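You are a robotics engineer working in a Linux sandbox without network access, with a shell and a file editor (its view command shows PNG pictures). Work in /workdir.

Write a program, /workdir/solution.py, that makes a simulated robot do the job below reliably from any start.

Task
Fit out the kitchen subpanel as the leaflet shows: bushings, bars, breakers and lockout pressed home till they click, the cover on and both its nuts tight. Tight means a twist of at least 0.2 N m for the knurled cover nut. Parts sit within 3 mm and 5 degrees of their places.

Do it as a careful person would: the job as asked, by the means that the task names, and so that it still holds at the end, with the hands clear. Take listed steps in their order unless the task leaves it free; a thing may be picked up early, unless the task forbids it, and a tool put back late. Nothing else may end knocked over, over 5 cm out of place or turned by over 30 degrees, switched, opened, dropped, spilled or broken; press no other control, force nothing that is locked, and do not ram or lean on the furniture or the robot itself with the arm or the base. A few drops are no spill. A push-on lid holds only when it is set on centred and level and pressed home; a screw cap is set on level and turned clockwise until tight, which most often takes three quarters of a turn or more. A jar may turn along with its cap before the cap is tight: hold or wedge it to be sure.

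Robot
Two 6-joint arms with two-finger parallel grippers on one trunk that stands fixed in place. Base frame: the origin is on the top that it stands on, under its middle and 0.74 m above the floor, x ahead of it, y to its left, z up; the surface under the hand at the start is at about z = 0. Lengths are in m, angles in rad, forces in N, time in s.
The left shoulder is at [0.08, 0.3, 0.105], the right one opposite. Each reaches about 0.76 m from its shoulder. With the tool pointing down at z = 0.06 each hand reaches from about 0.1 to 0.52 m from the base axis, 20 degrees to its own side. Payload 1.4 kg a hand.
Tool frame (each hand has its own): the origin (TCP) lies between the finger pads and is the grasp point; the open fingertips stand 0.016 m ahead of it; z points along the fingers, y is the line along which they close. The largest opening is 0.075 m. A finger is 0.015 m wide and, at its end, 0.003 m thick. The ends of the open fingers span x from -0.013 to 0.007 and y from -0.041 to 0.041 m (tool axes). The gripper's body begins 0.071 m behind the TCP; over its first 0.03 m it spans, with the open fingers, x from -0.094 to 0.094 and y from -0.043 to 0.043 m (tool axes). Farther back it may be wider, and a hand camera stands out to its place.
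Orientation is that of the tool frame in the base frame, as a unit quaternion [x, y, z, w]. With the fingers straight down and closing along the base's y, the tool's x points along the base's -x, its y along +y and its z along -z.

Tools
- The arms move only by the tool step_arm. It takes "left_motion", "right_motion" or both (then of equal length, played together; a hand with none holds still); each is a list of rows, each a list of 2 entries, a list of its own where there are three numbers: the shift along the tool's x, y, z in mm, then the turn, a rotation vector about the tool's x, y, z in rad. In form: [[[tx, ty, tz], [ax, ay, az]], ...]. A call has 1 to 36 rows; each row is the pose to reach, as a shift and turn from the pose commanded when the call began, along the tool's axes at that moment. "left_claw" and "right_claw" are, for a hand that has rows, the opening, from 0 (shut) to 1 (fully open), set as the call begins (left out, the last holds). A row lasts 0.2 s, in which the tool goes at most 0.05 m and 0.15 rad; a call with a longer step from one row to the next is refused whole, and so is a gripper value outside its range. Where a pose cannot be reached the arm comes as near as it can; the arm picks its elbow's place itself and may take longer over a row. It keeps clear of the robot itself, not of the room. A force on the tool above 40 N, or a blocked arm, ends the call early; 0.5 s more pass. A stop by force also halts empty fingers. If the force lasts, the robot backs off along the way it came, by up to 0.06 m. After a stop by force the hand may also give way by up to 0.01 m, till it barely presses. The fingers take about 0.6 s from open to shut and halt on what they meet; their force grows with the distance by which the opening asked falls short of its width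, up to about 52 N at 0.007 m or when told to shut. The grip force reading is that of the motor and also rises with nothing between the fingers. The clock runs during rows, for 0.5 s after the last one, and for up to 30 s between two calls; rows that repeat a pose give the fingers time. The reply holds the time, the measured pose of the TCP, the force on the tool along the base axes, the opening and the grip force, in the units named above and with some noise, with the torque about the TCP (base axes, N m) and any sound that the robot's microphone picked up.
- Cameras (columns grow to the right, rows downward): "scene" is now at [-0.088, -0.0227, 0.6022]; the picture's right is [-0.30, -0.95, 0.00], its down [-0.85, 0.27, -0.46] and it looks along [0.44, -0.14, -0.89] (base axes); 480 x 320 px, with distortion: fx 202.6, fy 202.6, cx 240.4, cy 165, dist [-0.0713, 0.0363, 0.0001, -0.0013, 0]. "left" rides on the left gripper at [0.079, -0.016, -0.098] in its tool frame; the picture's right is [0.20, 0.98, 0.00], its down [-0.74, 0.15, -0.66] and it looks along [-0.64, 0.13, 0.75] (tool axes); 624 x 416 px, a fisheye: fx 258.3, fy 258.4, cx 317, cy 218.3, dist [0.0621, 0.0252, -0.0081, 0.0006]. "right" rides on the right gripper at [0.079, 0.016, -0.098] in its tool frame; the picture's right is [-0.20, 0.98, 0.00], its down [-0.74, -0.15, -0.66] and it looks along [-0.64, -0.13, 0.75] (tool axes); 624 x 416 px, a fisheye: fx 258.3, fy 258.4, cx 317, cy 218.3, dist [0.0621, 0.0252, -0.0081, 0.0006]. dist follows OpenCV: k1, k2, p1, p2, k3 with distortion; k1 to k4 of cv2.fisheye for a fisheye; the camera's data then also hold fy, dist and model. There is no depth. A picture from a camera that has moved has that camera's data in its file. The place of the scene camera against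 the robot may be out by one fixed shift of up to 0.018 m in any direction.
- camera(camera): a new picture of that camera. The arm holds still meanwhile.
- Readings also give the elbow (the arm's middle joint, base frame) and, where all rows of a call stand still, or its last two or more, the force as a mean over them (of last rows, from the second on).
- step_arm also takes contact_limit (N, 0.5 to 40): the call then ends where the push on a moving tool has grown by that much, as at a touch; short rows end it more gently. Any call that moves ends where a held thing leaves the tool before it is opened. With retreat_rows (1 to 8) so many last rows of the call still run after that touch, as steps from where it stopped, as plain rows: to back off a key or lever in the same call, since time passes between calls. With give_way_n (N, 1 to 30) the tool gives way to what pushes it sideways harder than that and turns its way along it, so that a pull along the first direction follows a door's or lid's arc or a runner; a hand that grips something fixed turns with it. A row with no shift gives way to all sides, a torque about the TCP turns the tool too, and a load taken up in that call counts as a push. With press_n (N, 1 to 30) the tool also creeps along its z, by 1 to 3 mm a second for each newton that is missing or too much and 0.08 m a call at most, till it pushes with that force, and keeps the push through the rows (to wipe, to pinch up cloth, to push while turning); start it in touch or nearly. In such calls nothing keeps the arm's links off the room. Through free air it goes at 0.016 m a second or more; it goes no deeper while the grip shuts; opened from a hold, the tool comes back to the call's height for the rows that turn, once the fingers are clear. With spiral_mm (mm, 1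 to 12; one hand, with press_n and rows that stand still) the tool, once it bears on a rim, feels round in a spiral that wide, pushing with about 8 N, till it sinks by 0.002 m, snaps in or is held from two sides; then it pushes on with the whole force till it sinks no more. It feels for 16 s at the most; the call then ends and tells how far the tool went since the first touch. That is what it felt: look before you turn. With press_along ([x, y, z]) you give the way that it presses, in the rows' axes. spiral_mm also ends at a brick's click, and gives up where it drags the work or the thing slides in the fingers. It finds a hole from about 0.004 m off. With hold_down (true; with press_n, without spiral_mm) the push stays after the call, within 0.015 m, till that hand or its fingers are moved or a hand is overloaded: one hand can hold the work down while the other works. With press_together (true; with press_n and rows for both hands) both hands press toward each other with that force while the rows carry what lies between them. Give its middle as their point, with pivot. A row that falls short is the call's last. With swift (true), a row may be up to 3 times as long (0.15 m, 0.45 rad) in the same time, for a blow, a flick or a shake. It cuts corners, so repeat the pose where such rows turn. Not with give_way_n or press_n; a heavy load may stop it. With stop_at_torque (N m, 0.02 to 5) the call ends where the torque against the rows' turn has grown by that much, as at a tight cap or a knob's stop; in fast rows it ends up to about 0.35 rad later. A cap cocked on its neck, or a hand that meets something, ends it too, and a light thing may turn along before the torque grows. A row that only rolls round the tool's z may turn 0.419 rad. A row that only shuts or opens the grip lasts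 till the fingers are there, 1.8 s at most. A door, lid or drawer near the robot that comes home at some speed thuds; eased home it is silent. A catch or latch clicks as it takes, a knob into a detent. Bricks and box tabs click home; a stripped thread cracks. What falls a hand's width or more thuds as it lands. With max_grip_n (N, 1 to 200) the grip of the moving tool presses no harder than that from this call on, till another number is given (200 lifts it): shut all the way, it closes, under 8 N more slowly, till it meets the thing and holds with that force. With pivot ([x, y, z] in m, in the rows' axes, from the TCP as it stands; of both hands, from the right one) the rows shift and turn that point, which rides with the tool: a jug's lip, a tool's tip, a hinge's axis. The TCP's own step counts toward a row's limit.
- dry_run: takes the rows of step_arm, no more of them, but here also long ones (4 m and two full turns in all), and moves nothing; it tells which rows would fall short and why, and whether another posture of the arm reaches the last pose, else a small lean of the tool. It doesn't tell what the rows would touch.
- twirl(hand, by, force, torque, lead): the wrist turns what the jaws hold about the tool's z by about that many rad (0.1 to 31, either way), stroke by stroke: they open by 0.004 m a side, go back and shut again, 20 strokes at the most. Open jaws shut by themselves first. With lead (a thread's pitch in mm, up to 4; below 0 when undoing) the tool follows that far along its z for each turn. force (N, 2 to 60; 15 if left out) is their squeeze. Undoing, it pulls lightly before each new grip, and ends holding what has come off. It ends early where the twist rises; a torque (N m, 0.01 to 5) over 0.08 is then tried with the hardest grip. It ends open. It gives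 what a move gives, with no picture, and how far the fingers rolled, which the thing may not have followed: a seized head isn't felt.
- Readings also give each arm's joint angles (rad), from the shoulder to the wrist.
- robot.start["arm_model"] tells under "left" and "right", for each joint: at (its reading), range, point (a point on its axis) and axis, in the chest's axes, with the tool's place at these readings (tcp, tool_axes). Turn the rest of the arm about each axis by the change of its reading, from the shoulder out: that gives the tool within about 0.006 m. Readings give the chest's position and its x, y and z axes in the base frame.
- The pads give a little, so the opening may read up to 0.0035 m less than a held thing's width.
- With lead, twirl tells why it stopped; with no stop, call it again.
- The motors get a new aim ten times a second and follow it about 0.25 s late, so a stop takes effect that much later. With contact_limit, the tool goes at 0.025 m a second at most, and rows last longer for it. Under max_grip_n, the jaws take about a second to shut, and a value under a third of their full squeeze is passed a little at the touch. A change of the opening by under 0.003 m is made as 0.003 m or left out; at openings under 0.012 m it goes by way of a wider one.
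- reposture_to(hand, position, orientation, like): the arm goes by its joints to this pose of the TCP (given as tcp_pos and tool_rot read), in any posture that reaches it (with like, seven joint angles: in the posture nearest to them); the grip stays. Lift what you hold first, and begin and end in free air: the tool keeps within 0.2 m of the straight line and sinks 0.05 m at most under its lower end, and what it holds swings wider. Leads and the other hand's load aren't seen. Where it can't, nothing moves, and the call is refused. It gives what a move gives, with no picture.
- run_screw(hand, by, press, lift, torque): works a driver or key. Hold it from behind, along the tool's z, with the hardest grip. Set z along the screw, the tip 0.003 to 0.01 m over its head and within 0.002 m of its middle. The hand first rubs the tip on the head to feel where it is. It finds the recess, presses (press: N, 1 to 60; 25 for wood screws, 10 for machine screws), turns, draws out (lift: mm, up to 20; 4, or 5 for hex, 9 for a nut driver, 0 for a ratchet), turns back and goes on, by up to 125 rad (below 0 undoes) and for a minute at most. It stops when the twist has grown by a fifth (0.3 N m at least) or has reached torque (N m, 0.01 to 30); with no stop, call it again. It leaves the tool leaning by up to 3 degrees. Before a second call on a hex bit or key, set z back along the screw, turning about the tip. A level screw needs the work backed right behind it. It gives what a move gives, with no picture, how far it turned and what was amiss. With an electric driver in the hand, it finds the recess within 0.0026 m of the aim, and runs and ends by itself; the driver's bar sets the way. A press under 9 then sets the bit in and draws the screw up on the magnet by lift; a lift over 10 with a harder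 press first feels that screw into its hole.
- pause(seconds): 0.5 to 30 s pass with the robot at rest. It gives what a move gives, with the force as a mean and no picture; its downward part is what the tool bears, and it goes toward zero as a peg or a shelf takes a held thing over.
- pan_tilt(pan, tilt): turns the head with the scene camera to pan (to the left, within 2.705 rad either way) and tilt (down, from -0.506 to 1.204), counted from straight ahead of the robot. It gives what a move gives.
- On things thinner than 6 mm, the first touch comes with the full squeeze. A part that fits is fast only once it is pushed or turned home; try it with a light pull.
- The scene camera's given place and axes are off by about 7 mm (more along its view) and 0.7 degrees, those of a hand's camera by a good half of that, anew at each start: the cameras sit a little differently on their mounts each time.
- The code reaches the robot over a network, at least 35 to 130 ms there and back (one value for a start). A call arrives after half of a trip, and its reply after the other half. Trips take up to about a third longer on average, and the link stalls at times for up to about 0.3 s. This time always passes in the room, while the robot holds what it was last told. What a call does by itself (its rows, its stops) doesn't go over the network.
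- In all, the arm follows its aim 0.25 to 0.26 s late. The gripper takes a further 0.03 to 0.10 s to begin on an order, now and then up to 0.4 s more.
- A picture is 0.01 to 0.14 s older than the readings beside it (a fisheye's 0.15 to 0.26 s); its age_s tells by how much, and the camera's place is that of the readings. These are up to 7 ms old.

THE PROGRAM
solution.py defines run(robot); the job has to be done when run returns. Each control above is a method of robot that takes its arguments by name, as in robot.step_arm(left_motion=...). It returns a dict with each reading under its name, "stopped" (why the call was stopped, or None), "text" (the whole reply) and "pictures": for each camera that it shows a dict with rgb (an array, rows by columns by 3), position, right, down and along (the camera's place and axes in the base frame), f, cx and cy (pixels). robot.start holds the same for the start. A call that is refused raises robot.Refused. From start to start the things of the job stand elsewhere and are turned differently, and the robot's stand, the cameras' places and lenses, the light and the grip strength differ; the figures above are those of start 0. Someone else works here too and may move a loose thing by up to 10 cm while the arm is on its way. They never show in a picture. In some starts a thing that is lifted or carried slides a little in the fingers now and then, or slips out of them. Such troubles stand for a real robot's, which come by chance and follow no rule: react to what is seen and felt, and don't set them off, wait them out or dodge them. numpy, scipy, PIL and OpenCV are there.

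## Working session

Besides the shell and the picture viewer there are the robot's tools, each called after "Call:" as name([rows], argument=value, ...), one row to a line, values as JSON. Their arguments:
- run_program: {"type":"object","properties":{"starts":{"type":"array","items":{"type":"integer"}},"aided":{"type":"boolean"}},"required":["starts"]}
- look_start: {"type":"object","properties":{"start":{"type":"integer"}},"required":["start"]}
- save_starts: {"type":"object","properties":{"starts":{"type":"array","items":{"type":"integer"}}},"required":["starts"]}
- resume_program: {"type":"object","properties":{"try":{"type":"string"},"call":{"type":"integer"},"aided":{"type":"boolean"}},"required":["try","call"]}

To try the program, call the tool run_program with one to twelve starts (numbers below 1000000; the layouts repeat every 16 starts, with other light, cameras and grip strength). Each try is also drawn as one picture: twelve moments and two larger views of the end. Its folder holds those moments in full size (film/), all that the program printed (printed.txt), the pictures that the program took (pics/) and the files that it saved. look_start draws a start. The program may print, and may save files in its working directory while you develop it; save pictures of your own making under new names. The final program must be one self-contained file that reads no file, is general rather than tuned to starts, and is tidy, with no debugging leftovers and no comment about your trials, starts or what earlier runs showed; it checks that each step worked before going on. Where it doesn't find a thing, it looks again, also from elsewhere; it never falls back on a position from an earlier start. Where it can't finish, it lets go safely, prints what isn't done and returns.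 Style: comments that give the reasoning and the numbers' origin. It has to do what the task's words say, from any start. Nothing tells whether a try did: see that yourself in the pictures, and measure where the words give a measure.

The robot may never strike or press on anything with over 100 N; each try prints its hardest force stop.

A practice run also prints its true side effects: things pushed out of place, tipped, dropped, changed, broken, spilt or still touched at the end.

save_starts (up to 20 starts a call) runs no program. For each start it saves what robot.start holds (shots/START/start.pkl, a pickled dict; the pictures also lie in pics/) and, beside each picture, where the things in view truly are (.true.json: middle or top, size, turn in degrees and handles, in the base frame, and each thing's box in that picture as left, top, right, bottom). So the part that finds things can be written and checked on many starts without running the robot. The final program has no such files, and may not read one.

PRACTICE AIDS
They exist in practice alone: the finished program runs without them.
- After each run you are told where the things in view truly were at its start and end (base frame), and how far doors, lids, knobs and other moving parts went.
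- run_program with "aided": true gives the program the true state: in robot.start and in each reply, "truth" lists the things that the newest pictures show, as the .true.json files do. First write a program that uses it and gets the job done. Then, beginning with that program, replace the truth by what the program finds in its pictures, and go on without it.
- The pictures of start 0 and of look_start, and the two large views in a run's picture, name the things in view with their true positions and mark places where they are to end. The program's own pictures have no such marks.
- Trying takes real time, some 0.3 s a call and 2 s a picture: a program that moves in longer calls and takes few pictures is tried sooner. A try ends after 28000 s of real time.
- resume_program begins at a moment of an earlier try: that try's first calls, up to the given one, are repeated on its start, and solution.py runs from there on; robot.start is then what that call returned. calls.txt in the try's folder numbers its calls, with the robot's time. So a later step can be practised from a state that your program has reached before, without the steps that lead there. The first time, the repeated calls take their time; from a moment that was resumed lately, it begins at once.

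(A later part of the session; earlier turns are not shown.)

Call:
run_program(starts=[233,1046,234,235,236,237,238,239,240,241,242,243])

```text
start 233: the program ran to its end; ended at 1496 s after 855 calls; force stops 0; side effects: none; picture: runs/036_start233/film.png
truly, at the start (base frame, m): subpanel cover middle [0.282, 0.168, 0.015], turned -119.0 degrees; cable bushing middle [0.329, -0.364, 0.011], turned -82.0 degrees; cable bushing middle [0.235, -0.474, 0.011], turned -65.0 degrees; cable bushing middle [0.161, -0.448, 0.011], turned -118.0 degrees; cable bushing middle [0.191, -0.571, 0.011], turned -114.0 degrees; white neutral bar middle [0.481, -0.044, 0.011], turned -67.0 degrees; green ground bar middle [0.538, 0.146, 0.011], turned -114.0 degrees; wide main breaker middle [0.441, -0.404, 0.034], turned -52.0 degrees; yellow topped breaker middle [0.31, -0.525, 0.034], turned -104.0 degrees; blue topped breaker middle [0.323, -0.424, 0.034], turned -88.0 degrees; white topped breaker middle [0.421, -0.584, 0.034], turned -61.0 degrees; yellow topped breaker middle [0.426, -0.502, 0.034], turned -84.0 degrees; yellow topped breaker middle [0.309, -0.596, 0.034], turned -91.0 degrees; blue topped breaker middle [0.191, -0.342, 0.034], turned -68.0 degrees; knurled cover nut middle [0.547, 0.022, 0.007], turned -66.0 degrees; knurled cover nut middle [0.606, 0.035, 0.007], turned -64.0 degrees
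truly, at the end (base frame, m): subpanel cover middle [0.329, -0.201, 0.077], turned -90.0 degrees; wide main breaker middle [0.375, -0.116, 0.054], turned -90.0 degrees; yellow topped breaker middle [0.375, -0.158, 0.054], turned -90.0 degrees; blue topped breaker middle [0.375, -0.186, 0.054], turned -90.0 degrees; white topped breaker middle [0.375, -0.214, 0.054], turned -90.0 degrees; yellow topped breaker middle [0.375, -0.242, 0.054], turned -90.0 degrees; yellow topped breaker middle [0.375, -0.27, 0.054], turned -90.0 degrees; blue topped breaker middle [0.375, -0.298, 0.054], turned -90.0 degrees; knurled cover nut middle [0.3, -0.081, 0.072], turned -38.0 degrees; knurled cover nut middle [0.3, -0.319, 0.072], turned 102.0 degrees; handle lockout middle [0.365, -0.116, 0.086], turned 90.0 degrees

start 1046: the program ran to its end; ended at 1420 s after 782 calls; force stops 1, the hardest at 44 N; side effects: none; picture: runs/036_start1046/film.png
truly, at the start (base frame, m): subpanel cover middle [0.214, -0.046, 0.015], turned -114.0 degrees; cable bushing middle [0.225, -0.486, 0.011], turned -91.0 degrees; cable bushing middle [0.181, -0.55, 0.011], turned -91.0 degrees; cable bushing middle [0.144, -0.624, 0.011], turned -125.0 degrees; cable bushing middle [0.222, -0.72, 0.011], turned -72.0 degrees; white neutral bar middle [0.537, -0.105, 0.011], turned -87.0 degrees; green ground bar middle [0.424, 0.114, 0.011], turned -73.0 degrees; wide main breaker middle [0.425, -0.501, 0.034], turned -102.0 degrees; yellow topped breaker middle [0.327, -0.629, 0.034], turned -87.0 degrees; blue topped breaker middle [0.321, -0.517, 0.034], turned -89.0 degrees; white topped breaker middle [0.423, -0.717, 0.034], turned -101.0 degrees; yellow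 topped breaker middle [0.424, -0.614, 0.034], turned -97.0 degrees; yellow topped breaker middle [0.316, -0.683, 0.034], turned -91.0 degrees; blue topped breaker middle [0.332, -0.567, 0.034], turned -88.0 degrees; knurled cover nut middle [0.456, -0.164, 0.007], turned -78.0 degrees; knurled cover nut middle [0.596, -0.024, 0.007], turned -129.0 degrees
truly, at the end (base frame, m): subpanel cover middle [0.33, -0.3, 0.077], turned -90.0 degrees; wide main breaker middle [0.375, -0.216, 0.054], turned -90.0 degrees; yellow topped breaker middle [0.375, -0.258, 0.054], turned -90.0 degrees; blue topped breaker middle [0.375, -0.286, 0.054], turned -90.0 degrees; white topped breaker middle [0.375, -0.314, 0.054], turned -90.0 degrees; yellow topped breaker middle [0.375, -0.37, 0.054], turned -90.0 degrees; yellow topped breaker middle [0.375, -0.342, 0.054], turned -90.0 degrees; blue topped breaker middle [0.375, -0.398, 0.054], turned -90.0 degrees; knurled cover nut middle [0.3, -0.181, 0.072], turned -50.0 degrees; knurled cover nut middle [0.3, -0.419, 0.072], turned -137.0 degrees; handle lockout middle [0.365, -0.216, 0.086], turned 89.0 degrees

start 234: the program ran to its end; ended at 1439 s after 770 calls; force stops 0; side effects: none; picture: runs/036_start234/film.png
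truly, at the start (base frame, m): subpanel cover middle [0.265, 0.205, 0.015], turned -73.0 degrees; cable bushing middle [0.175, -0.31, 0.011], turned -88.0 degrees; cable bushing middle [0.139, -0.417, 0.011], turned -79.0 degrees; cable bushing middle [0.121, -0.491, 0.011], turned -89.0 degrees; cable bushing middle [0.244, -0.533, 0.011], turned -53.0 degrees; white neutral bar middle [0.442, 0.103, 0.011], turned -70.0 degrees; green ground bar middle [0.464, 0.2, 0.011], turned -91.0 degrees; wide main breaker middle [0.378, -0.351, 0.034], turned -98.0 degrees; yellow topped breaker middle [0.261, -0.469, 0.034], turned -95.0 degrees; blue topped breaker middle [0.271, -0.355, 0.034], turned -92.0 degrees; white topped breaker middle [0.457, -0.513, 0.034], turned -96.0 degrees; yellow topped breaker middle [0.401, -0.429, 0.034], turned -87.0 degrees; yellow topped breaker middle [0.34, -0.55, 0.034], turned -87.0 degrees; blue topped breaker middle [0.259, -0.398, 0.034], turned -89.0 degrees; knurled cover nut middle [0.4, -0.019, 0.007], turned -101.0 degrees; knurled cover nut middle [0.549, 0.175, 0.007], turned -118.0 degrees
truly, at the end (base frame, m): subpanel cover middle [0.28, -0.151, 0.077], turned -89.0 degrees; wide main breaker middle [0.325, -0.066, 0.054], turned -90.0 degrees; yellow topped breaker middle [0.325, -0.192, 0.054], turned -90.0 degrees; blue topped breaker middle [0.325, -0.248, 0.054], turned -89.0 degrees; white topped breaker middle [0.325, -0.164, 0.054], turned -90.0 degrees; yellow topped breaker middle [0.325, -0.108, 0.054], turned -90.0 degrees; yellow topped breaker middle [0.325, -0.22, 0.054], turned -90.0 degrees; blue topped breaker middle [0.325, -0.136, 0.054], turned -90.0 degrees; knurled cover nut middle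 [0.25, -0.269, 0.072], turned -80.0 degrees; knurled cover nut middle [0.25, -0.031, 0.072], turned 104.0 degrees; handle lockout middle [0.315, -0.066, 0.086], turned 90.0 degrees

start 235: the program ran to its end; ended at 1374 s after 799 calls; force stops 0; side effects: none; picture: runs/036_start235/film.png
truly, at the start (base frame, m): subpanel cover middle [0.27, 0.202, 0.015], turned -86.0 degrees; cable bushing middle [0.162, -0.234, 0.011], turned -86.0 degrees; cable bushing middle [0.261, -0.362, 0.011], turned -81.0 degrees; cable bushing middle [0.157, -0.465, 0.011], turned -85.0 degrees; cable bushing middle [0.24, -0.548, 0.011], turned -113.0 degrees; white neutral bar middle [0.421, 0.047, 0.011], turned -97.0 degrees; green ground bar middle [0.504, 0.088, 0.011], turned -114.0 degrees; wide main breaker middle [0.44, -0.365, 0.034], turned -67.0 degrees; yellow topped breaker middle [0.314, -0.496, 0.034], turned -85.0 degrees; blue topped breaker middle [0.336, -0.377, 0.034], turned -95.0 degrees; white topped breaker middle [0.426, -0.568, 0.034], turned -61.0 degrees; yellow topped breaker middle [0.423, -0.47, 0.034], turned -103.0 degrees; yellow topped breaker middle [0.331, -0.568, 0.034], turned -88.0 degrees; blue topped breaker middle [0.322, -0.442, 0.034], turned -89.0 degrees; knurled cover nut middle [0.607, -0.021, 0.007], turned -111.0 degrees; knurled cover nut middle [0.561, 0.064, 0.007], turned -67.0 degrees
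truly, at the end (base frame, m): subpanel cover middle [0.331, -0.15, 0.077], turned -90.0 degrees; cable bushing middle [0.262, -0.06, 0.018], turned -96.0 degrees; cable bushing middle [0.262, -0.18, 0.018], turned -53.0 degrees; cable bushing middle [0.262, -0.12, 0.018], turned -83.0 degrees; wide main breaker middle [0.375, -0.066, 0.054], turned -90.0 degrees; yellow topped breaker middle [0.375, -0.192, 0.054], turned -90.0 degrees; blue topped breaker middle [0.375, -0.136, 0.054], turned -90.0 degrees; white topped breaker middle [0.375, -0.164, 0.054], turned -90.0 degrees; yellow topped breaker middle [0.375, -0.108, 0.054], turned -90.0 degrees; yellow topped breaker middle [0.375, -0.22, 0.054], turned -90.0 degrees; blue topped breaker middle [0.375, -0.248, 0.054], turned -89.0 degrees; knurled cover nut middle [0.3, -0.269, 0.072], turned -121.0 degrees; knurled cover nut middle [0.3, -0.031, 0.072], turned 142.0 degrees; handle lockout middle [0.365, -0.066, 0.086], turned 90.0 degrees

start 236: the program ran to its end; ended at 1452 s after 848 calls; force stops 1, the hardest at 43 N; side effects: none; picture: runs/036_start236/film.png
truly, at the start (base frame, m): subpanel cover middle [0.273, 0.156, 0.015], turned -92.0 degrees; cable bushing middle [0.212, -0.356, 0.011], turned -84.0 degrees; cable bushing middle [0.167, -0.427, 0.011], turned -66.0 degrees; cable bushing middle [0.121, -0.5, 0.011], turned -59.0 degrees; cable bushing middle [0.297, -0.642, 0.011], turned -66.0 degrees; white neutral bar middle [0.428, 0.112, 0.011], turned -74.0 degrees; green ground bar middle [0.448, 0.22, 0.011], turned -57.0 degrees; wide main breaker middle [0.434, -0.409, 0.034], turned -96.0 degrees; yellow topped breaker middle [0.325,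 -0.534, 0.034], turned -101.0 degrees; blue topped breaker middle [0.335, -0.421, 0.034], turned -74.0 degrees; white topped breaker middle [0.513, -0.577, 0.034], turned -76.0 degrees; yellow topped breaker middle [0.444, -0.49, 0.034], turned -98.0 degrees; yellow topped breaker middle [0.356, -0.59, 0.034], turned -92.0 degrees; blue topped breaker middle [0.336, -0.484, 0.034], turned -87.0 degrees; knurled cover nut middle [0.432, 0.025, 0.007], turned -81.0 degrees; knurled cover nut middle [0.677, 0.02, 0.007], turned -124.0 degrees
truly, at the end (base frame, m): subpanel cover middle [0.329, -0.201, 0.077], turned -90.0 degrees; wide main breaker middle [0.375, -0.116, 0.054], turned -90.0 degrees; yellow topped breaker middle [0.375, -0.158, 0.054], turned -90.0 degrees; blue topped breaker middle [0.375, -0.298, 0.054], turned -90.0 degrees; white topped breaker middle [0.375, -0.214, 0.054], turned -90.0 degrees; yellow topped breaker middle [0.375, -0.27, 0.054], turned -90.0 degrees; yellow topped breaker middle [0.375, -0.242, 0.054], turned -90.0 degrees; blue topped breaker middle [0.375, -0.186, 0.054], turned -90.0 degrees; knurled cover nut middle [0.3, -0.081, 0.072], turned 166.0 degrees; knurled cover nut middle [0.3, -0.319, 0.072], turned 32.0 degrees; handle lockout middle [0.365, -0.116, 0.086], turned -89.0 degrees

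start 237: the program ran to its end; ended at 1059 s after 379 calls; force stops 2, the hardest at 42 N; side effects: none; picture: runs/036_start237/film.png
truly, at the start (base frame, m): subpanel cover middle [0.268, 0.164, 0.015], turned -99.0 degrees; cable bushing middle [0.196, -0.365, 0.011], turned -93.0 degrees; cable bushing middle [0.198, -0.465, 0.011], turned -55.0 degrees; cable bushing middle [0.178, -0.518, 0.011], turned -90.0 degrees; cable bushing middle [0.196, -0.596, 0.011], turned -124.0 degrees; white neutral bar middle [0.549, 0.016, 0.011], turned -68.0 degrees; green ground bar middle [0.52, 0.129, 0.011], turned -95.0 degrees; wide main breaker middle [0.435, -0.398, 0.034], turned -72.0 degrees; yellow topped breaker middle [0.332, -0.543, 0.034], turned -77.0 degrees; blue topped breaker middle [0.31, -0.38, 0.034], turned -86.0 degrees; white topped breaker middle [0.549, -0.561, 0.034], turned -89.0 degrees; yellow topped breaker middle [0.422, -0.482, 0.034], turned -106.0 degrees; yellow topped breaker middle [0.413, -0.613, 0.034], turned -83.0 degrees; blue topped breaker middle [0.318, -0.474, 0.034], turned -100.0 degrees; knurled cover nut middle [0.428, 0.12, 0.007], turned -56.0 degrees; knurled cover nut middle [0.62, 0.009, 0.007], turned -82.0 degrees
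truly, at the end (base frame, m): subpanel cover middle [0.268, 0.164, 0.015], turned -99.0 degrees; cable bushing middle [0.262, -0.29, 0.018], turned 9.0 degrees; cable bushing middle [0.262, -0.17, 0.018], turned -41.0 degrees; cable bushing middle [0.262, -0.11, 0.018], turned -60.0 degrees; cable bushing middle [0.262, -0.23, 0.018], turned -96.0 degrees; white neutral bar middle [0.3, -0.153, 0.034], turned -90.0 degrees; green ground bar middle [0.52, 0.129, 0.011], turned -95.0 degrees; wide main breaker middle [0.435, -0.398, 0.034], turned -72.0 degrees; yellow topped breaker middle [0.332, -0.543, 0.034], turned -77.0 degrees; blue topped breaker middle [0.31, -0.38, 0.034], turned -86.0 degrees; white topped breaker middle [0.549, -0.561, 0.034], turned -89.0 degrees; yellow topped breaker middle [0.422, -0.482, 0.034], turned -106.0 degrees; yellow topped breaker middle [0.413, -0.613, 0.034], turned -83.0 degrees; blue topped breaker middle [0.318, -0.474, 0.034], turned -100.0 degrees; knurled cover nut middle [0.406, 0.132, 0.007], turned -56.0 degrees; knurled cover nut middle [0.62, 0.009, 0.007], turned -82.0 degrees

start 238: the program ran to its end; ended at 1443 s after 823 calls; force stops 0; side effects: none; picture: runs/036_start238/film.png
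truly, at the start (base frame, m): subpanel cover middle [0.331, 0.175, 0.015], turned -102.0 degrees; cable bushing middle [0.151, -0.306, 0.011], turned -120.0 degrees; cable bushing middle [0.292, -0.385, 0.011], turned -117.0 degrees; cable bushing middle [0.19, -0.494, 0.011], turned -109.0 degrees; cable bushing middle [0.243, -0.551, 0.011], turned -110.0 degrees; white neutral bar middle [0.486, 0.052, 0.011], turned -91.0 degrees; green ground bar middle [0.539, 0.159, 0.011], turned -125.0 degrees; wide main breaker middle [0.47, -0.326, 0.034], turned -88.0 degrees; yellow topped breaker middle [0.317, -0.531, 0.034], turned -84.0 degrees; blue topped breaker middle [0.378, -0.411, 0.034], turned -104.0 degrees; white topped breaker middle [0.447, -0.598, 0.034], turned -103.0 degrees; yellow topped breaker middle [0.439, -0.496, 0.034], turned -76.0 degrees; yellow topped breaker middle [0.35, -0.606, 0.034], turned -117.0 degrees; blue topped breaker middle [0.341, -0.465, 0.034], turned -96.0 degrees; knurled cover nut middle [0.619, 0.015, 0.007], turned -67.0 degrees; knurled cover nut middle [0.531, 0.04, 0.007], turned -117.0 degrees
truly, at the end (base frame, m): subpanel cover middle [0.329, -0.201, 0.077], turned -90.0 degrees; wide main breaker middle [0.375, -0.116, 0.054], turned -90.0 degrees; yellow topped breaker middle [0.375, -0.27, 0.054], turned -90.0 degrees; blue topped breaker middle [0.375, -0.186, 0.054], turned -90.0 degrees; white topped breaker middle [0.375, -0.214, 0.054], turned -90.0 degrees; yellow topped breaker middle [0.375, -0.242, 0.054], turned -90.0 degrees; yellow topped breaker middle [0.375, -0.158, 0.054], turned -91.0 degrees; blue topped breaker middle [0.375, -0.298, 0.054], turned -90.0 degrees; knurled cover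 nut middle [0.3, -0.319, 0.072], turned 121.0 degrees; knurled cover nut middle [0.3, -0.081, 0.072], turned -92.0 degrees; handle lockout middle [0.365, -0.116, 0.086], turned 90.0 degrees

start 239: the program ran to its end; ended at 1716 s after 742 calls; force stops 0; side effects: none; picture: runs/036_start239/film.png
truly, at the start (base frame, m): subpanel cover middle [0.318, 0.161, 0.015], turned -78.0 degrees; cable bushing middle [0.143, -0.36, 0.011], turned -103.0 degrees; cable bushing middle [0.153, -0.461, 0.011], turned -69.0 degrees; cable bushing middle [0.233, -0.448, 0.011], turned -88.0 degrees; cable bushing middle [0.223, -0.611, 0.011], turned -104.0 degrees; white neutral bar middle [0.525, 0.014, 0.011], turned -116.0 degrees; green ground bar middle [0.475, 0.071, 0.011], turned -92.0 degrees; wide main breaker middle [0.428, -0.409, 0.034], turned -70.0 degrees; yellow topped breaker middle [0.334, -0.532, 0.034], turned -82.0 degrees; blue topped breaker middle [0.311, -0.395, 0.034], turned -99.0 degrees; white topped breaker middle [0.502, -0.579, 0.034], turned -94.0 degrees; yellow topped breaker middle [0.452, -0.532, 0.034], turned -89.0 degrees; yellow topped breaker middle [0.338, -0.636, 0.034], turned -72.0 degrees; blue topped breaker middle [0.323, -0.478, 0.034], turned -91.0 degrees; knurled cover nut middle [0.443, -0.093, 0.007], turned -86.0 degrees; knurled cover nut middle [0.602, 0.071, 0.007], turned -116.0 degrees
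truly, at the end (base frame, m): subpanel cover middle [0.329, -0.2, 0.077], turned -90.0 degrees; wide main breaker middle [0.375, -0.116, 0.054], turned -90.0 degrees; yellow topped breaker middle [0.375, -0.158, 0.054], turned -90.0 degrees; blue topped breaker middle [0.375, -0.186, 0.054], turned -90.0 degrees; white topped breaker middle [0.375, -0.214, 0.054], turned -90.0 degrees; yellow topped breaker middle [0.375, -0.27, 0.054], turned -90.0 degrees; yellow topped breaker middle [0.375, -0.242, 0.054], turned -90.0 degrees; blue topped breaker middle [0.375, -0.298, 0.054], turned -90.0 degrees; knurled cover nut middle [0.443, -0.093, 0.007], turned -86.0 degrees; knurled cover nut middle [0.3, -0.081, 0.072], turned -73.0 degrees; handle lockout middle [0.184, -0.521, 0.01], turned 27.0 degrees

start 240: the program ran to its end; ended at 1500 s after 788 calls; force stops 0; side effects: none; picture: runs/036_start240/film.png
truly, at the start (base frame, m): subpanel cover middle [0.284, 0.178, 0.015], turned -111.0 degrees; cable bushing middle [0.182, -0.287, 0.011], turned -65.0 degrees; cable bushing middle [0.152, -0.374, 0.011], turned -94.0 degrees; cable bushing middle [0.175, -0.453, 0.011], turned -76.0 degrees; cable bushing middle [0.244, -0.588, 0.011], turned -120.0 degrees; white neutral bar middle [0.464, 0.069, 0.011], turned -77.0 degrees; green ground bar middle [0.568, 0.144, 0.011], turned -119.0 degrees; wide main breaker middle [0.425, -0.367, 0.034], turned -106.0 degrees; yellow topped breaker middle [0.326, -0.487, 0.034], turned -91.0 degrees; blue topped breaker middle [0.315, -0.335, 0.034], turned -105.0 degrees; white topped breaker middle [0.501, -0.511, 0.034], turned -99.0 degrees; yellow topped breaker middle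 [0.453, -0.45, 0.034], turned -99.0 degrees; yellow topped breaker middle [0.432, -0.569, 0.034], turned -78.0 degrees; blue topped breaker middle [0.314, -0.416, 0.034], turned -86.0 degrees; knurled cover nut middle [0.58, 0.051, 0.007], turned -98.0 degrees; knurled cover nut middle [0.652, 0.069, 0.007], turned -125.0 degrees
truly, at the end (base frame, m): subpanel cover middle [0.329, -0.15, 0.077], turned -90.0 degrees; wide main breaker middle [0.375, -0.066, 0.054], turned -90.0 degrees; yellow topped breaker middle [0.375, -0.192, 0.054], turned -90.0 degrees; blue topped breaker middle [0.375, -0.248, 0.054], turned -90.0 degrees; white topped breaker middle [0.375, -0.164, 0.054], turned -90.0 degrees; yellow topped breaker middle [0.375, -0.108, 0.054], turned -91.0 degrees; yellow topped breaker middle [0.375, -0.22, 0.054], turned -90.0 degrees; blue topped breaker middle [0.375, -0.136, 0.054], turned -90.0 degrees; knurled cover nut middle [0.3, -0.269, 0.072], turned 149.0 degrees; knurled cover nut middle [0.3, -0.031, 0.072], turned 95.0 degrees; handle lockout middle [0.365, -0.066, 0.086], turned 90.0 degrees

start 241: the program ran to its end; ended at 1289 s after 491 calls; force stops 2, the hardest at 44 N; side effects: none; picture: runs/036_start241/film.png
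truly, at the start (base frame, m): subpanel cover middle [0.309, 0.168, 0.015], turned -99.0 degrees; cable bushing middle [0.132, -0.349, 0.011], turned -78.0 degrees; cable bushing middle [0.258, -0.471, 0.011], turned -60.0 degrees; cable bushing middle [0.174, -0.457, 0.011], turned -54.0 degrees; cable bushing middle [0.147, -0.527, 0.011], turned -93.0 degrees; white neutral bar middle [0.551, 0.0, 0.011], turned -91.0 degrees; green ground bar middle [0.516, 0.121, 0.011], turned -68.0 degrees; wide main breaker middle [0.429, -0.396, 0.034], turned -102.0 degrees; yellow topped breaker middle [0.31, -0.532, 0.034], turned -92.0 degrees; blue topped breaker middle [0.32, -0.402, 0.034], turned -79.0 degrees; white topped breaker middle [0.428, -0.597, 0.034], turned -86.0 degrees; yellow topped breaker middle [0.437, -0.485, 0.034], turned -92.0 degrees; yellow topped breaker middle [0.331, -0.624, 0.034], turned -77.0 degrees; blue topped breaker middle [0.344, -0.474, 0.034], turned -97.0 degrees; knurled cover nut middle [0.591, 0.021, 0.007], turned -58.0 degrees; knurled cover nut middle [0.58, 0.113, 0.007], turned -110.0 degrees
truly, at the end (base frame, m): subpanel cover middle [0.309, 0.168, 0.015], turned -99.0 degrees; cable bushing middle [0.262, -0.29, 0.018], turned 35.0 degrees; cable bushing middle [0.262, -0.11, 0.018], turned -46.0 degrees; cable bushing middle [0.262, -0.23, 0.018], turned -23.0 degrees; cable bushing middle [0.262, -0.17, 0.018], turned -50.0 degrees; white neutral bar middle [0.299, -0.145, 0.034], turned -90.0 degrees; green ground bar middle [0.516, 0.121, 0.011], turned -68.0 degrees; wide main breaker middle [0.429, -0.396, 0.034], turned -102.0 degrees; yellow topped breaker middle [0.31, -0.532, 0.034], turned -92.0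 degrees; blue topped breaker middle [0.32, -0.402, 0.034], turned -79.0 degrees; white topped breaker middle [0.428, -0.597, 0.034], turned -86.0 degrees; yellow topped breaker middle [0.437, -0.485, 0.034], turned -92.0 degrees; yellow topped breaker middle [0.331, -0.624, 0.034], turned -77.0 degrees; blue topped breaker middle [0.344, -0.474, 0.034], turned -97.0 degrees; knurled cover nut middle [0.591, 0.021, 0.007], turned -58.0 degrees; knurled cover nut middle [0.58, 0.113, 0.007], turned -110.0 degrees

start 242: the program ran to its end; ended at 1398 s after 752 calls; force stops 0; side effects: none; picture: runs/036_start242/film.png
truly, at the start (base frame, m): subpanel cover middle [0.315, 0.158, 0.015], turned -81.0 degrees; cable bushing middle [0.197, -0.277, 0.011], turned -120.0 degrees; cable bushing middle [0.182, -0.394, 0.011], turned -117.0 degrees; cable bushing middle [0.221, -0.474, 0.011], turned -79.0 degrees; cable bushing middle [0.15, -0.52, 0.011], turned -103.0 degrees; white neutral bar middle [0.498, 0.04, 0.011], turned -95.0 degrees; green ground bar middle [0.554, 0.035, 0.011], turned -121.0 degrees; wide main breaker middle [0.425, -0.422, 0.034], turned -105.0 degrees; yellow topped breaker middle [0.343, -0.551, 0.034], turned -90.0 degrees; blue topped breaker middle [0.32, -0.422, 0.034], turned -100.0 degrees; white topped breaker middle [0.46, -0.59, 0.034], turned -117.0 degrees; yellow topped breaker middle [0.487, -0.496, 0.034], turned -104.0 degrees; yellow topped breaker middle [0.358, -0.624, 0.034], turned -91.0 degrees; blue topped breaker middle [0.343, -0.492, 0.034], turned -100.0 degrees; knurled cover nut middle [0.474, -0.07, 0.007], turned -80.0 degrees; knurled cover nut middle [0.582, 0.106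, 0.007], turned -76.0 degrees
truly, at the end (base frame, m): subpanel cover middle [0.33, -0.201, 0.077], turned -90.0 degrees; wide main breaker middle [0.375, -0.116, 0.054], turned -90.0 degrees; yellow topped breaker middle [0.375, -0.158, 0.054], turned -90.0 degrees; blue topped breaker middle [0.375, -0.186, 0.054], turned -91.0 degrees; white topped breaker middle [0.375, -0.214, 0.054], turned -90.0 degrees; yellow topped breaker middle [0.375, -0.27, 0.054], turned -90.0 degrees; yellow topped breaker middle [0.375, -0.242, 0.054], turned -90.0 degrees; blue topped breaker middle [0.375, -0.298, 0.054], turned -91.0 degrees; knurled cover nut middle [0.3, -0.081, 0.072], turned 7.0 degrees; knurled cover nut middle [0.3, -0.319, 0.072], turned -120.0 degrees; handle lockout middle [0.365, -0.116, 0.086], turned 90.0 degrees

start 243: the program ran to its end; ended at 1480 s after 826 calls; force stops 0; side effects: none; picture: runs/036_start243/film.png
truly, at the start (base frame, m): subpanel cover middle [0.279, 0.16, 0.015], turned -79.0 degrees; cable bushing middle [0.199, -0.358, 0.011], turned -83.0 degrees; cable bushing middle [0.172, -0.46, 0.011], turned -80.0 degrees; cable bushing middle [0.241, -0.462, 0.011], turned -70.0 degrees; cable bushing middle [0.17, -0.535, 0.011], turned -72.0 degrees; white neutral bar middle [0.456, -0.031, 0.011], turned -124.0 degrees; green ground bar middle [0.46, 0.202, 0.011], turned -90.0 degrees; wide main breaker middle [0.471, -0.376, 0.034], turned -97.0 degrees; yellow topped breaker middle [0.323, -0.524, 0.034], turned -87.0 degrees; blue topped breaker middle [0.351, -0.394, 0.034], turned -115.0 degrees; white topped breaker middle [0.418, -0.603, 0.034], turned -129.0 degrees; yellow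 topped breaker middle [0.476, -0.479, 0.034], turned -66.0 degrees; yellow topped breaker middle [0.322, -0.596, 0.034], turned -89.0 degrees; blue topped breaker middle [0.338, -0.449, 0.034], turned -91.0 degrees; knurled cover nut middle [0.554, 0.054, 0.007], turned -120.0 degrees; knurled cover nut middle [0.649, 0.005, 0.007], turned -60.0 degrees
truly, at the end (base frame, m): subpanel cover middle [0.329, -0.201, 0.077], turned -90.0 degrees; cable bushing middle [0.262, -0.11, 0.018], turned -68.0 degrees; cable bushing middle [0.262, -0.17, 0.018], turned -9.0 degrees; wide main breaker middle [0.375, -0.116, 0.054], turned -90.0 degrees; yellow topped breaker middle [0.375, -0.158, 0.054], turned -90.0 degrees; blue topped breaker middle [0.375, -0.186, 0.054], turned -89.0 degrees; white topped breaker middle [0.375, -0.214, 0.054], turned -90.0 degrees; yellow topped breaker middle [0.375, -0.27, 0.054], turned -90.0 degrees; yellow topped breaker middle [0.375, -0.242, 0.054], turned -90.0 degrees; blue topped breaker middle [0.375, -0.298, 0.054], turned -90.0 degrees; knurled cover nut middle [0.3, -0.081, 0.072], turned -72.0 degrees; knurled cover nut middle [0.3, -0.319, 0.072], turned -75.0 degrees; handle lockout middle [0.365, -0.116, 0.086], turned -90.0 degrees
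```

```bash
cd /workdir/dev; awk '/===== 4 neutral/{f=1} f' ../runs/036_start237/dev.txt | grep -v "note right stopped in row . (right hand): the force on the tool changed\|ckpt\|survey" | cut -c1-150 | head -90
```

```text
[368s p44 m131] ===== 4 neutral cpu 90
[372s p45 m132]     see yellow -0.07 0.65 212 0.25 [-2.1 -1.2  2.   0.1 -0.  -0.2]
[372s p45 m132]     box 0.83 316 [-1.5  3.9  1.2  0.5  0.6 -0.1]
[372s p45 m132]   aside [ 0.231 -0.37   0.005] [ 0.233 -0.368  0.   ]
[372s p45 m132] TROUBLE no neutral is within reach
[380s p47 m134]     see yellow 0.0 0.72 250 0.27 [-2.2 -0.3  1.5 -0.   0.5 -0.7]
[380s p47 m134]     see main -0.42 0.77 27 0.33 [ 0.6  3.   0.8 -0.   0.1  8.2]
[447s p54 m141]     new neutral [ 0.55   0.016 -0.004] 22 up [-0. -0.  1.] -4.4
[474s p55 m143]   pick left neutral 80 [-4.3 -1.6 -1.   0.   0.  -0.2] z -5.4 cost 1.47 lean 0.6 0.0 play 8.0 0
[478s p56 m144]     see neutral -0.42 0.14 154 0.15 [-2.1  6.2 -0.3  0.3  0.1  3.1]
[478s p56 m144]     new neutral [ 0.582  0.092 -0.004] 20 up [-0.  0.  1.] -4.1
[478s p56 m144] TROUBLE the neutral isn't where it was
[502s p59 m147]     see ground -0.13 0.96 43 0.15 [-2.  -4.   0.9  0.2 -0.1  0.1]
[502s p59 m147]   pick left neutral 80 [-0.9  7.8  4.3 -0.  -0.  -0.8] z -0.2 cost 1.59 lean 0.7 0.0 play 8.0 0
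[508s p60 m148]   pick left neutral 21 [  0.8 -10.4  -6.6  -0.   -0.   -0.1] z -6.7 cost 1.59 lean 0.7 0.0 play 8.0 0
[522s p60 m157]   note left stopped in row 2 (left hand): the force on the tool changed by as much as was asked; the commanded pose now lies on the ro
[522s p60 m157]   bench 1.4 [-6.8  1.  -0.5]
[526s p60 m162]   at grasp [-0.7 -0.4  0.3] [-5.5 -0.4 -0.1]
[528s p60 m163]   gripped 8.7 10.4 [-0.1 -0.4 -0.6] [1.3 0.7 1.8]
[528s p61 m163]     hold 0.75 94 [-2.   0.1  0.6 -0.1  0.1  0.3]
[531s p61 m164]   note left stopped in row 7 (left hand): the held thing left the tool; the commanded pose is now the measured one ['stopped in row 7 
[531s p61 m164] TROUBLE the neutral has slipped out
[534s p63 m166]     see ground -0.15 0.96 36 0.15 [-0.3  1.8  2.4  0.2 -0.3 -0.3]
[534s p63 m166]     new neutral [0.572 0.094 0.003] 16 up [ 1. -0.  0.] -4.0
[544s p64 m167]   pick left neutral 91 [-3.6 -4.7 -1.6 -0.1 -0.  -0. ] z -7.6 cost 3.09 lean 1.57 0.0 play 6.0 0
[549s p65 m168]   pick left neutral 25 [-0.2 -5.   1.8 -1.2  0.  -0. ] z -7.7 cost 3.09 lean 1.57 0.0 play 6.0 0
[558s p65 m173]   at grasp [ 0.2 -0.7 -0.6] [-8.7  1.3 -0.2]
[560s p65 m174]   gripped 21.0 21.6 [ 1.  -1.3 -0.1] [ 5.4 -0.7  2.1]
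[560s p66 m174]     hold 0.94 35 [-3.1  1.8  1.   0.5 -0.2  0.6]
[562s p66 m175]   set down at [0.413 0.024 0.03 ] up [0.   0.75 0.66] 0.63 [-0.24  1.02 -1.59  0.99 -0.98  1.19]
[573s p67 m176]     held 337 0.60 [ 0.2 -0.2  0.1] 0.61 [ 0.2 -0.2 -0. ] 21.0
[579s p67 m179]   note left stopped in row 2 (left hand): the force on the tool changed by as much as was asked; the commanded pose now lies on the ro
[579s p67 m179]   down [-2.  -8.9 -8.  -0.6  0.  -1.2] [-2.6 -0.4 -1.7]
[603s p74 m188]     see nut -0.42 0.16 68 0.26 [-6.2 -1.8  0.1  0.  -0.  -0. ]
[603s p74 m188]     new nut [ 0.406  0.131 -0.001] 0 up [-0. -0.  1.] -0.9
[603s p74 m188]   pick right neutral 88 [ 7.8 28.3 10.4  0.   0.  -2.7] z -1.6 cost 0.38 lean 0.0 0.0 play 8.0 0
[608s p75 m189]   pick right neutral 77 [-0.2  0.3  0.4  0.  -0.  -0. ] z -1.1 cost 0.38 lean 0.0 0.0 play 8.0 0
[614s p76 m190] TROUBLE the neutral isn't where it was
[642s p79 m193]     new neutral [ 0.398  0.038 -0.001] 57 up [-0.  0.  1.] -0.7
[666s p80 m194]   pick right neutral 76 [ 1.1  1.4 -0.8 -0.  -0.   0.5] z -1.5 cost 0.37 lean 0.0 0.0 play 8.0 0
[672s p81 m195]   pick right neutral 21 [ 1.3  4.3 -3.   0.   0.  -0.1] z -4.5 cost 0.37 lean 0.0 0.0 play 8.0 0
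[687s p81 m203]   bench 3.1 [-5.1 -6.9 -1. ]
[688s p81 m204]   at grasp [ 0.4  0.  -1. ] [ 2.2  2.9 -0.5]
[690s p81 m205]   gripped 9.0 10.4 [0.9 0.4 0.3] [-3.7 -3.9  0.2]
[690s p82 m205]     hold 0.46 87 [ 0.7 -0.   0.  -0.1  0.1  0.1]
[697s p83 m207]     held 690 0.76 [-0.1  0.1 -0. ] 0.77 [-0.  -0.   0.4] 9.0
[697s p83 m207]     box 0.81 632 [ 0.3 -0.7  0.2  0.   0.4 -0.1]
[697s p83 m207]   align neutral 14 [-3.   2.1 -1.4  0.1 -0.   0.1]
[699s p84 m209]     held 690 0.80 [ 0.  -0.2  0.5] 0.80 [-0.1 -0.1  0.1] 9.0
[699s p84 m209]     box 0.82 621 [ 0.1 -0.   0.6  0.   0.3  0.1]
[699s p84 m209]   align neutral 14 [ 0.6 -0.7 -0.5  0.   0.3 -0.2]
[706s p85 m215]     held 687 0.67 [-0.1 -0.5  1.4] 0.68 [-0.5  0.1  3.7] 9.0
[706s p85 m215]     SLID 1.1 [-0.1 -0.5  1.4]
[706s p85 m215]   lowered (0, 0) [-0.  -0.4  4.1 -1.4 -0.   0.4] [-3.1 -3.7  1.3]
[708s p85 m216]   press 14 [ 0.3 -0.7 34.7] [-0.7  3.1 17. ] 9.0
[710s p85 m217]   press 21 [-0.5 -1.  34.2] [ 1.1  4.1 22.8] 9.0
[712s p85 m218]   press 30 [-2.  -2.4 29.9] [ 0.4  5.5 28.8] 9.0
[714s p85 m219]   nudge [-2.1 -2.5 29.4] [-2.1  3.8 35.1]
[715s p85 m220]   note right stopped in row 3 (right hand): the force on the tool passed its limit at 42 N (the readings are from after the stop); the
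[722s p86 m224]     box 0.83 724 [ 0.6 -1.1  0.2  0.1  0.5 -0.1]
[722s p86 m224]   check 0.8 78 [ 1.7  4.2 -8.2 -4.2 -0.1  0.3]
[732s p86 m230]   on top [-0.  -1.   5.8] [-0.8 -0.9  0.9]
[734s p86 m231]   press 14 [ 1.2 -0.9 44. ] [ 3.1  1.2 18.2] 29.7
[736s p86 m232]   press 21 [ 0.8 -1.2 42.9] [ 3.5  1.2 21.4] 29.7
[738s p86 m233]   press 30 [-1.1 -1.8 39.7] [ 3.5  2.7 28.6] 29.7
[740s p86 m234]   nudge [-1.3 -1.9 39.1] [ 5.3  2.  32. ]
[741s p86 m235]   nudge [-1.7 -1.8 38.8] [ 6.3  3.1 36.4]
[742s p86 m236]   note right stopped in row 2 (right hand): the force on the tool passed its limit at 40 N (the readings are from after the stop); the
[748s p87 m240]     box 0.81 1011 [-0.3  0.  -0.   0.2  0.1  0.1]
[748s p87 m240]   check 0.75 105 [ 0.9  0.8  2.7 -0.1 -1.   1.8]
[748s p87 m240] TROUBLE the neutral isn't home
[772s p90 m243]   pick right neutral 49 [ 1.1  1.8  1.4 -4.1 -9.7 -1.1] z 24.0 cost 0.9 lean 0.0 0.0 play 8.0 0
[785s p91 m244]   pick right neutral 52 [ -8.3  -6.1 -24.4  15.3  -5.9 177.4] z 2.8 cost 0.91 lean 0.0 0.0 play 8.0 0
[785s p91 m244] TROUBLE the neutral can't be gripped where it is
[817s p94 m247]     box 0.72 833 [ 1.  -0.   0.2  0.1  0.2  0.2]
[817s p94 m247]   aside [-0.037  0.061  0.002] [-0.037  0.061  0.002]
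[817s p94 m247] TROUBLE no neutral is within reach
[913s p100 m253]     see blue 0.06 0.66 90 0.2 [-1.4  5.1  0.9 -0.   0.7 -0.3]
[990s p106 m260]     see ground -0.19 0.86 33 0.27 [-7.4 -3.2 -1.  -0.4 -0.1 -3.4]
[1004s p108 m262]     new neutral [0.22  0.294 0.021] -85 up [ 0.56 -0.07 -0.83] -2.3
[1024s p109 m263]   pick left neutral 78 [ 1.1  2.   0.7 -6.  -6.7 -0.4] z -1.5 cost 5.14 lean 3.13 0.0 play 6.0 0
[1030s p110 m264] TROUBLE the neutral isn't where it was
[1030s p110 m264] GAVE UP the neutral isn't where it was
[1048s p112 m266]     new neutral [0.253 0.299 0.004] 81 up [0.22 0.01 0.98] 2.4
[1059s p112 m267] FINISHED 4
```

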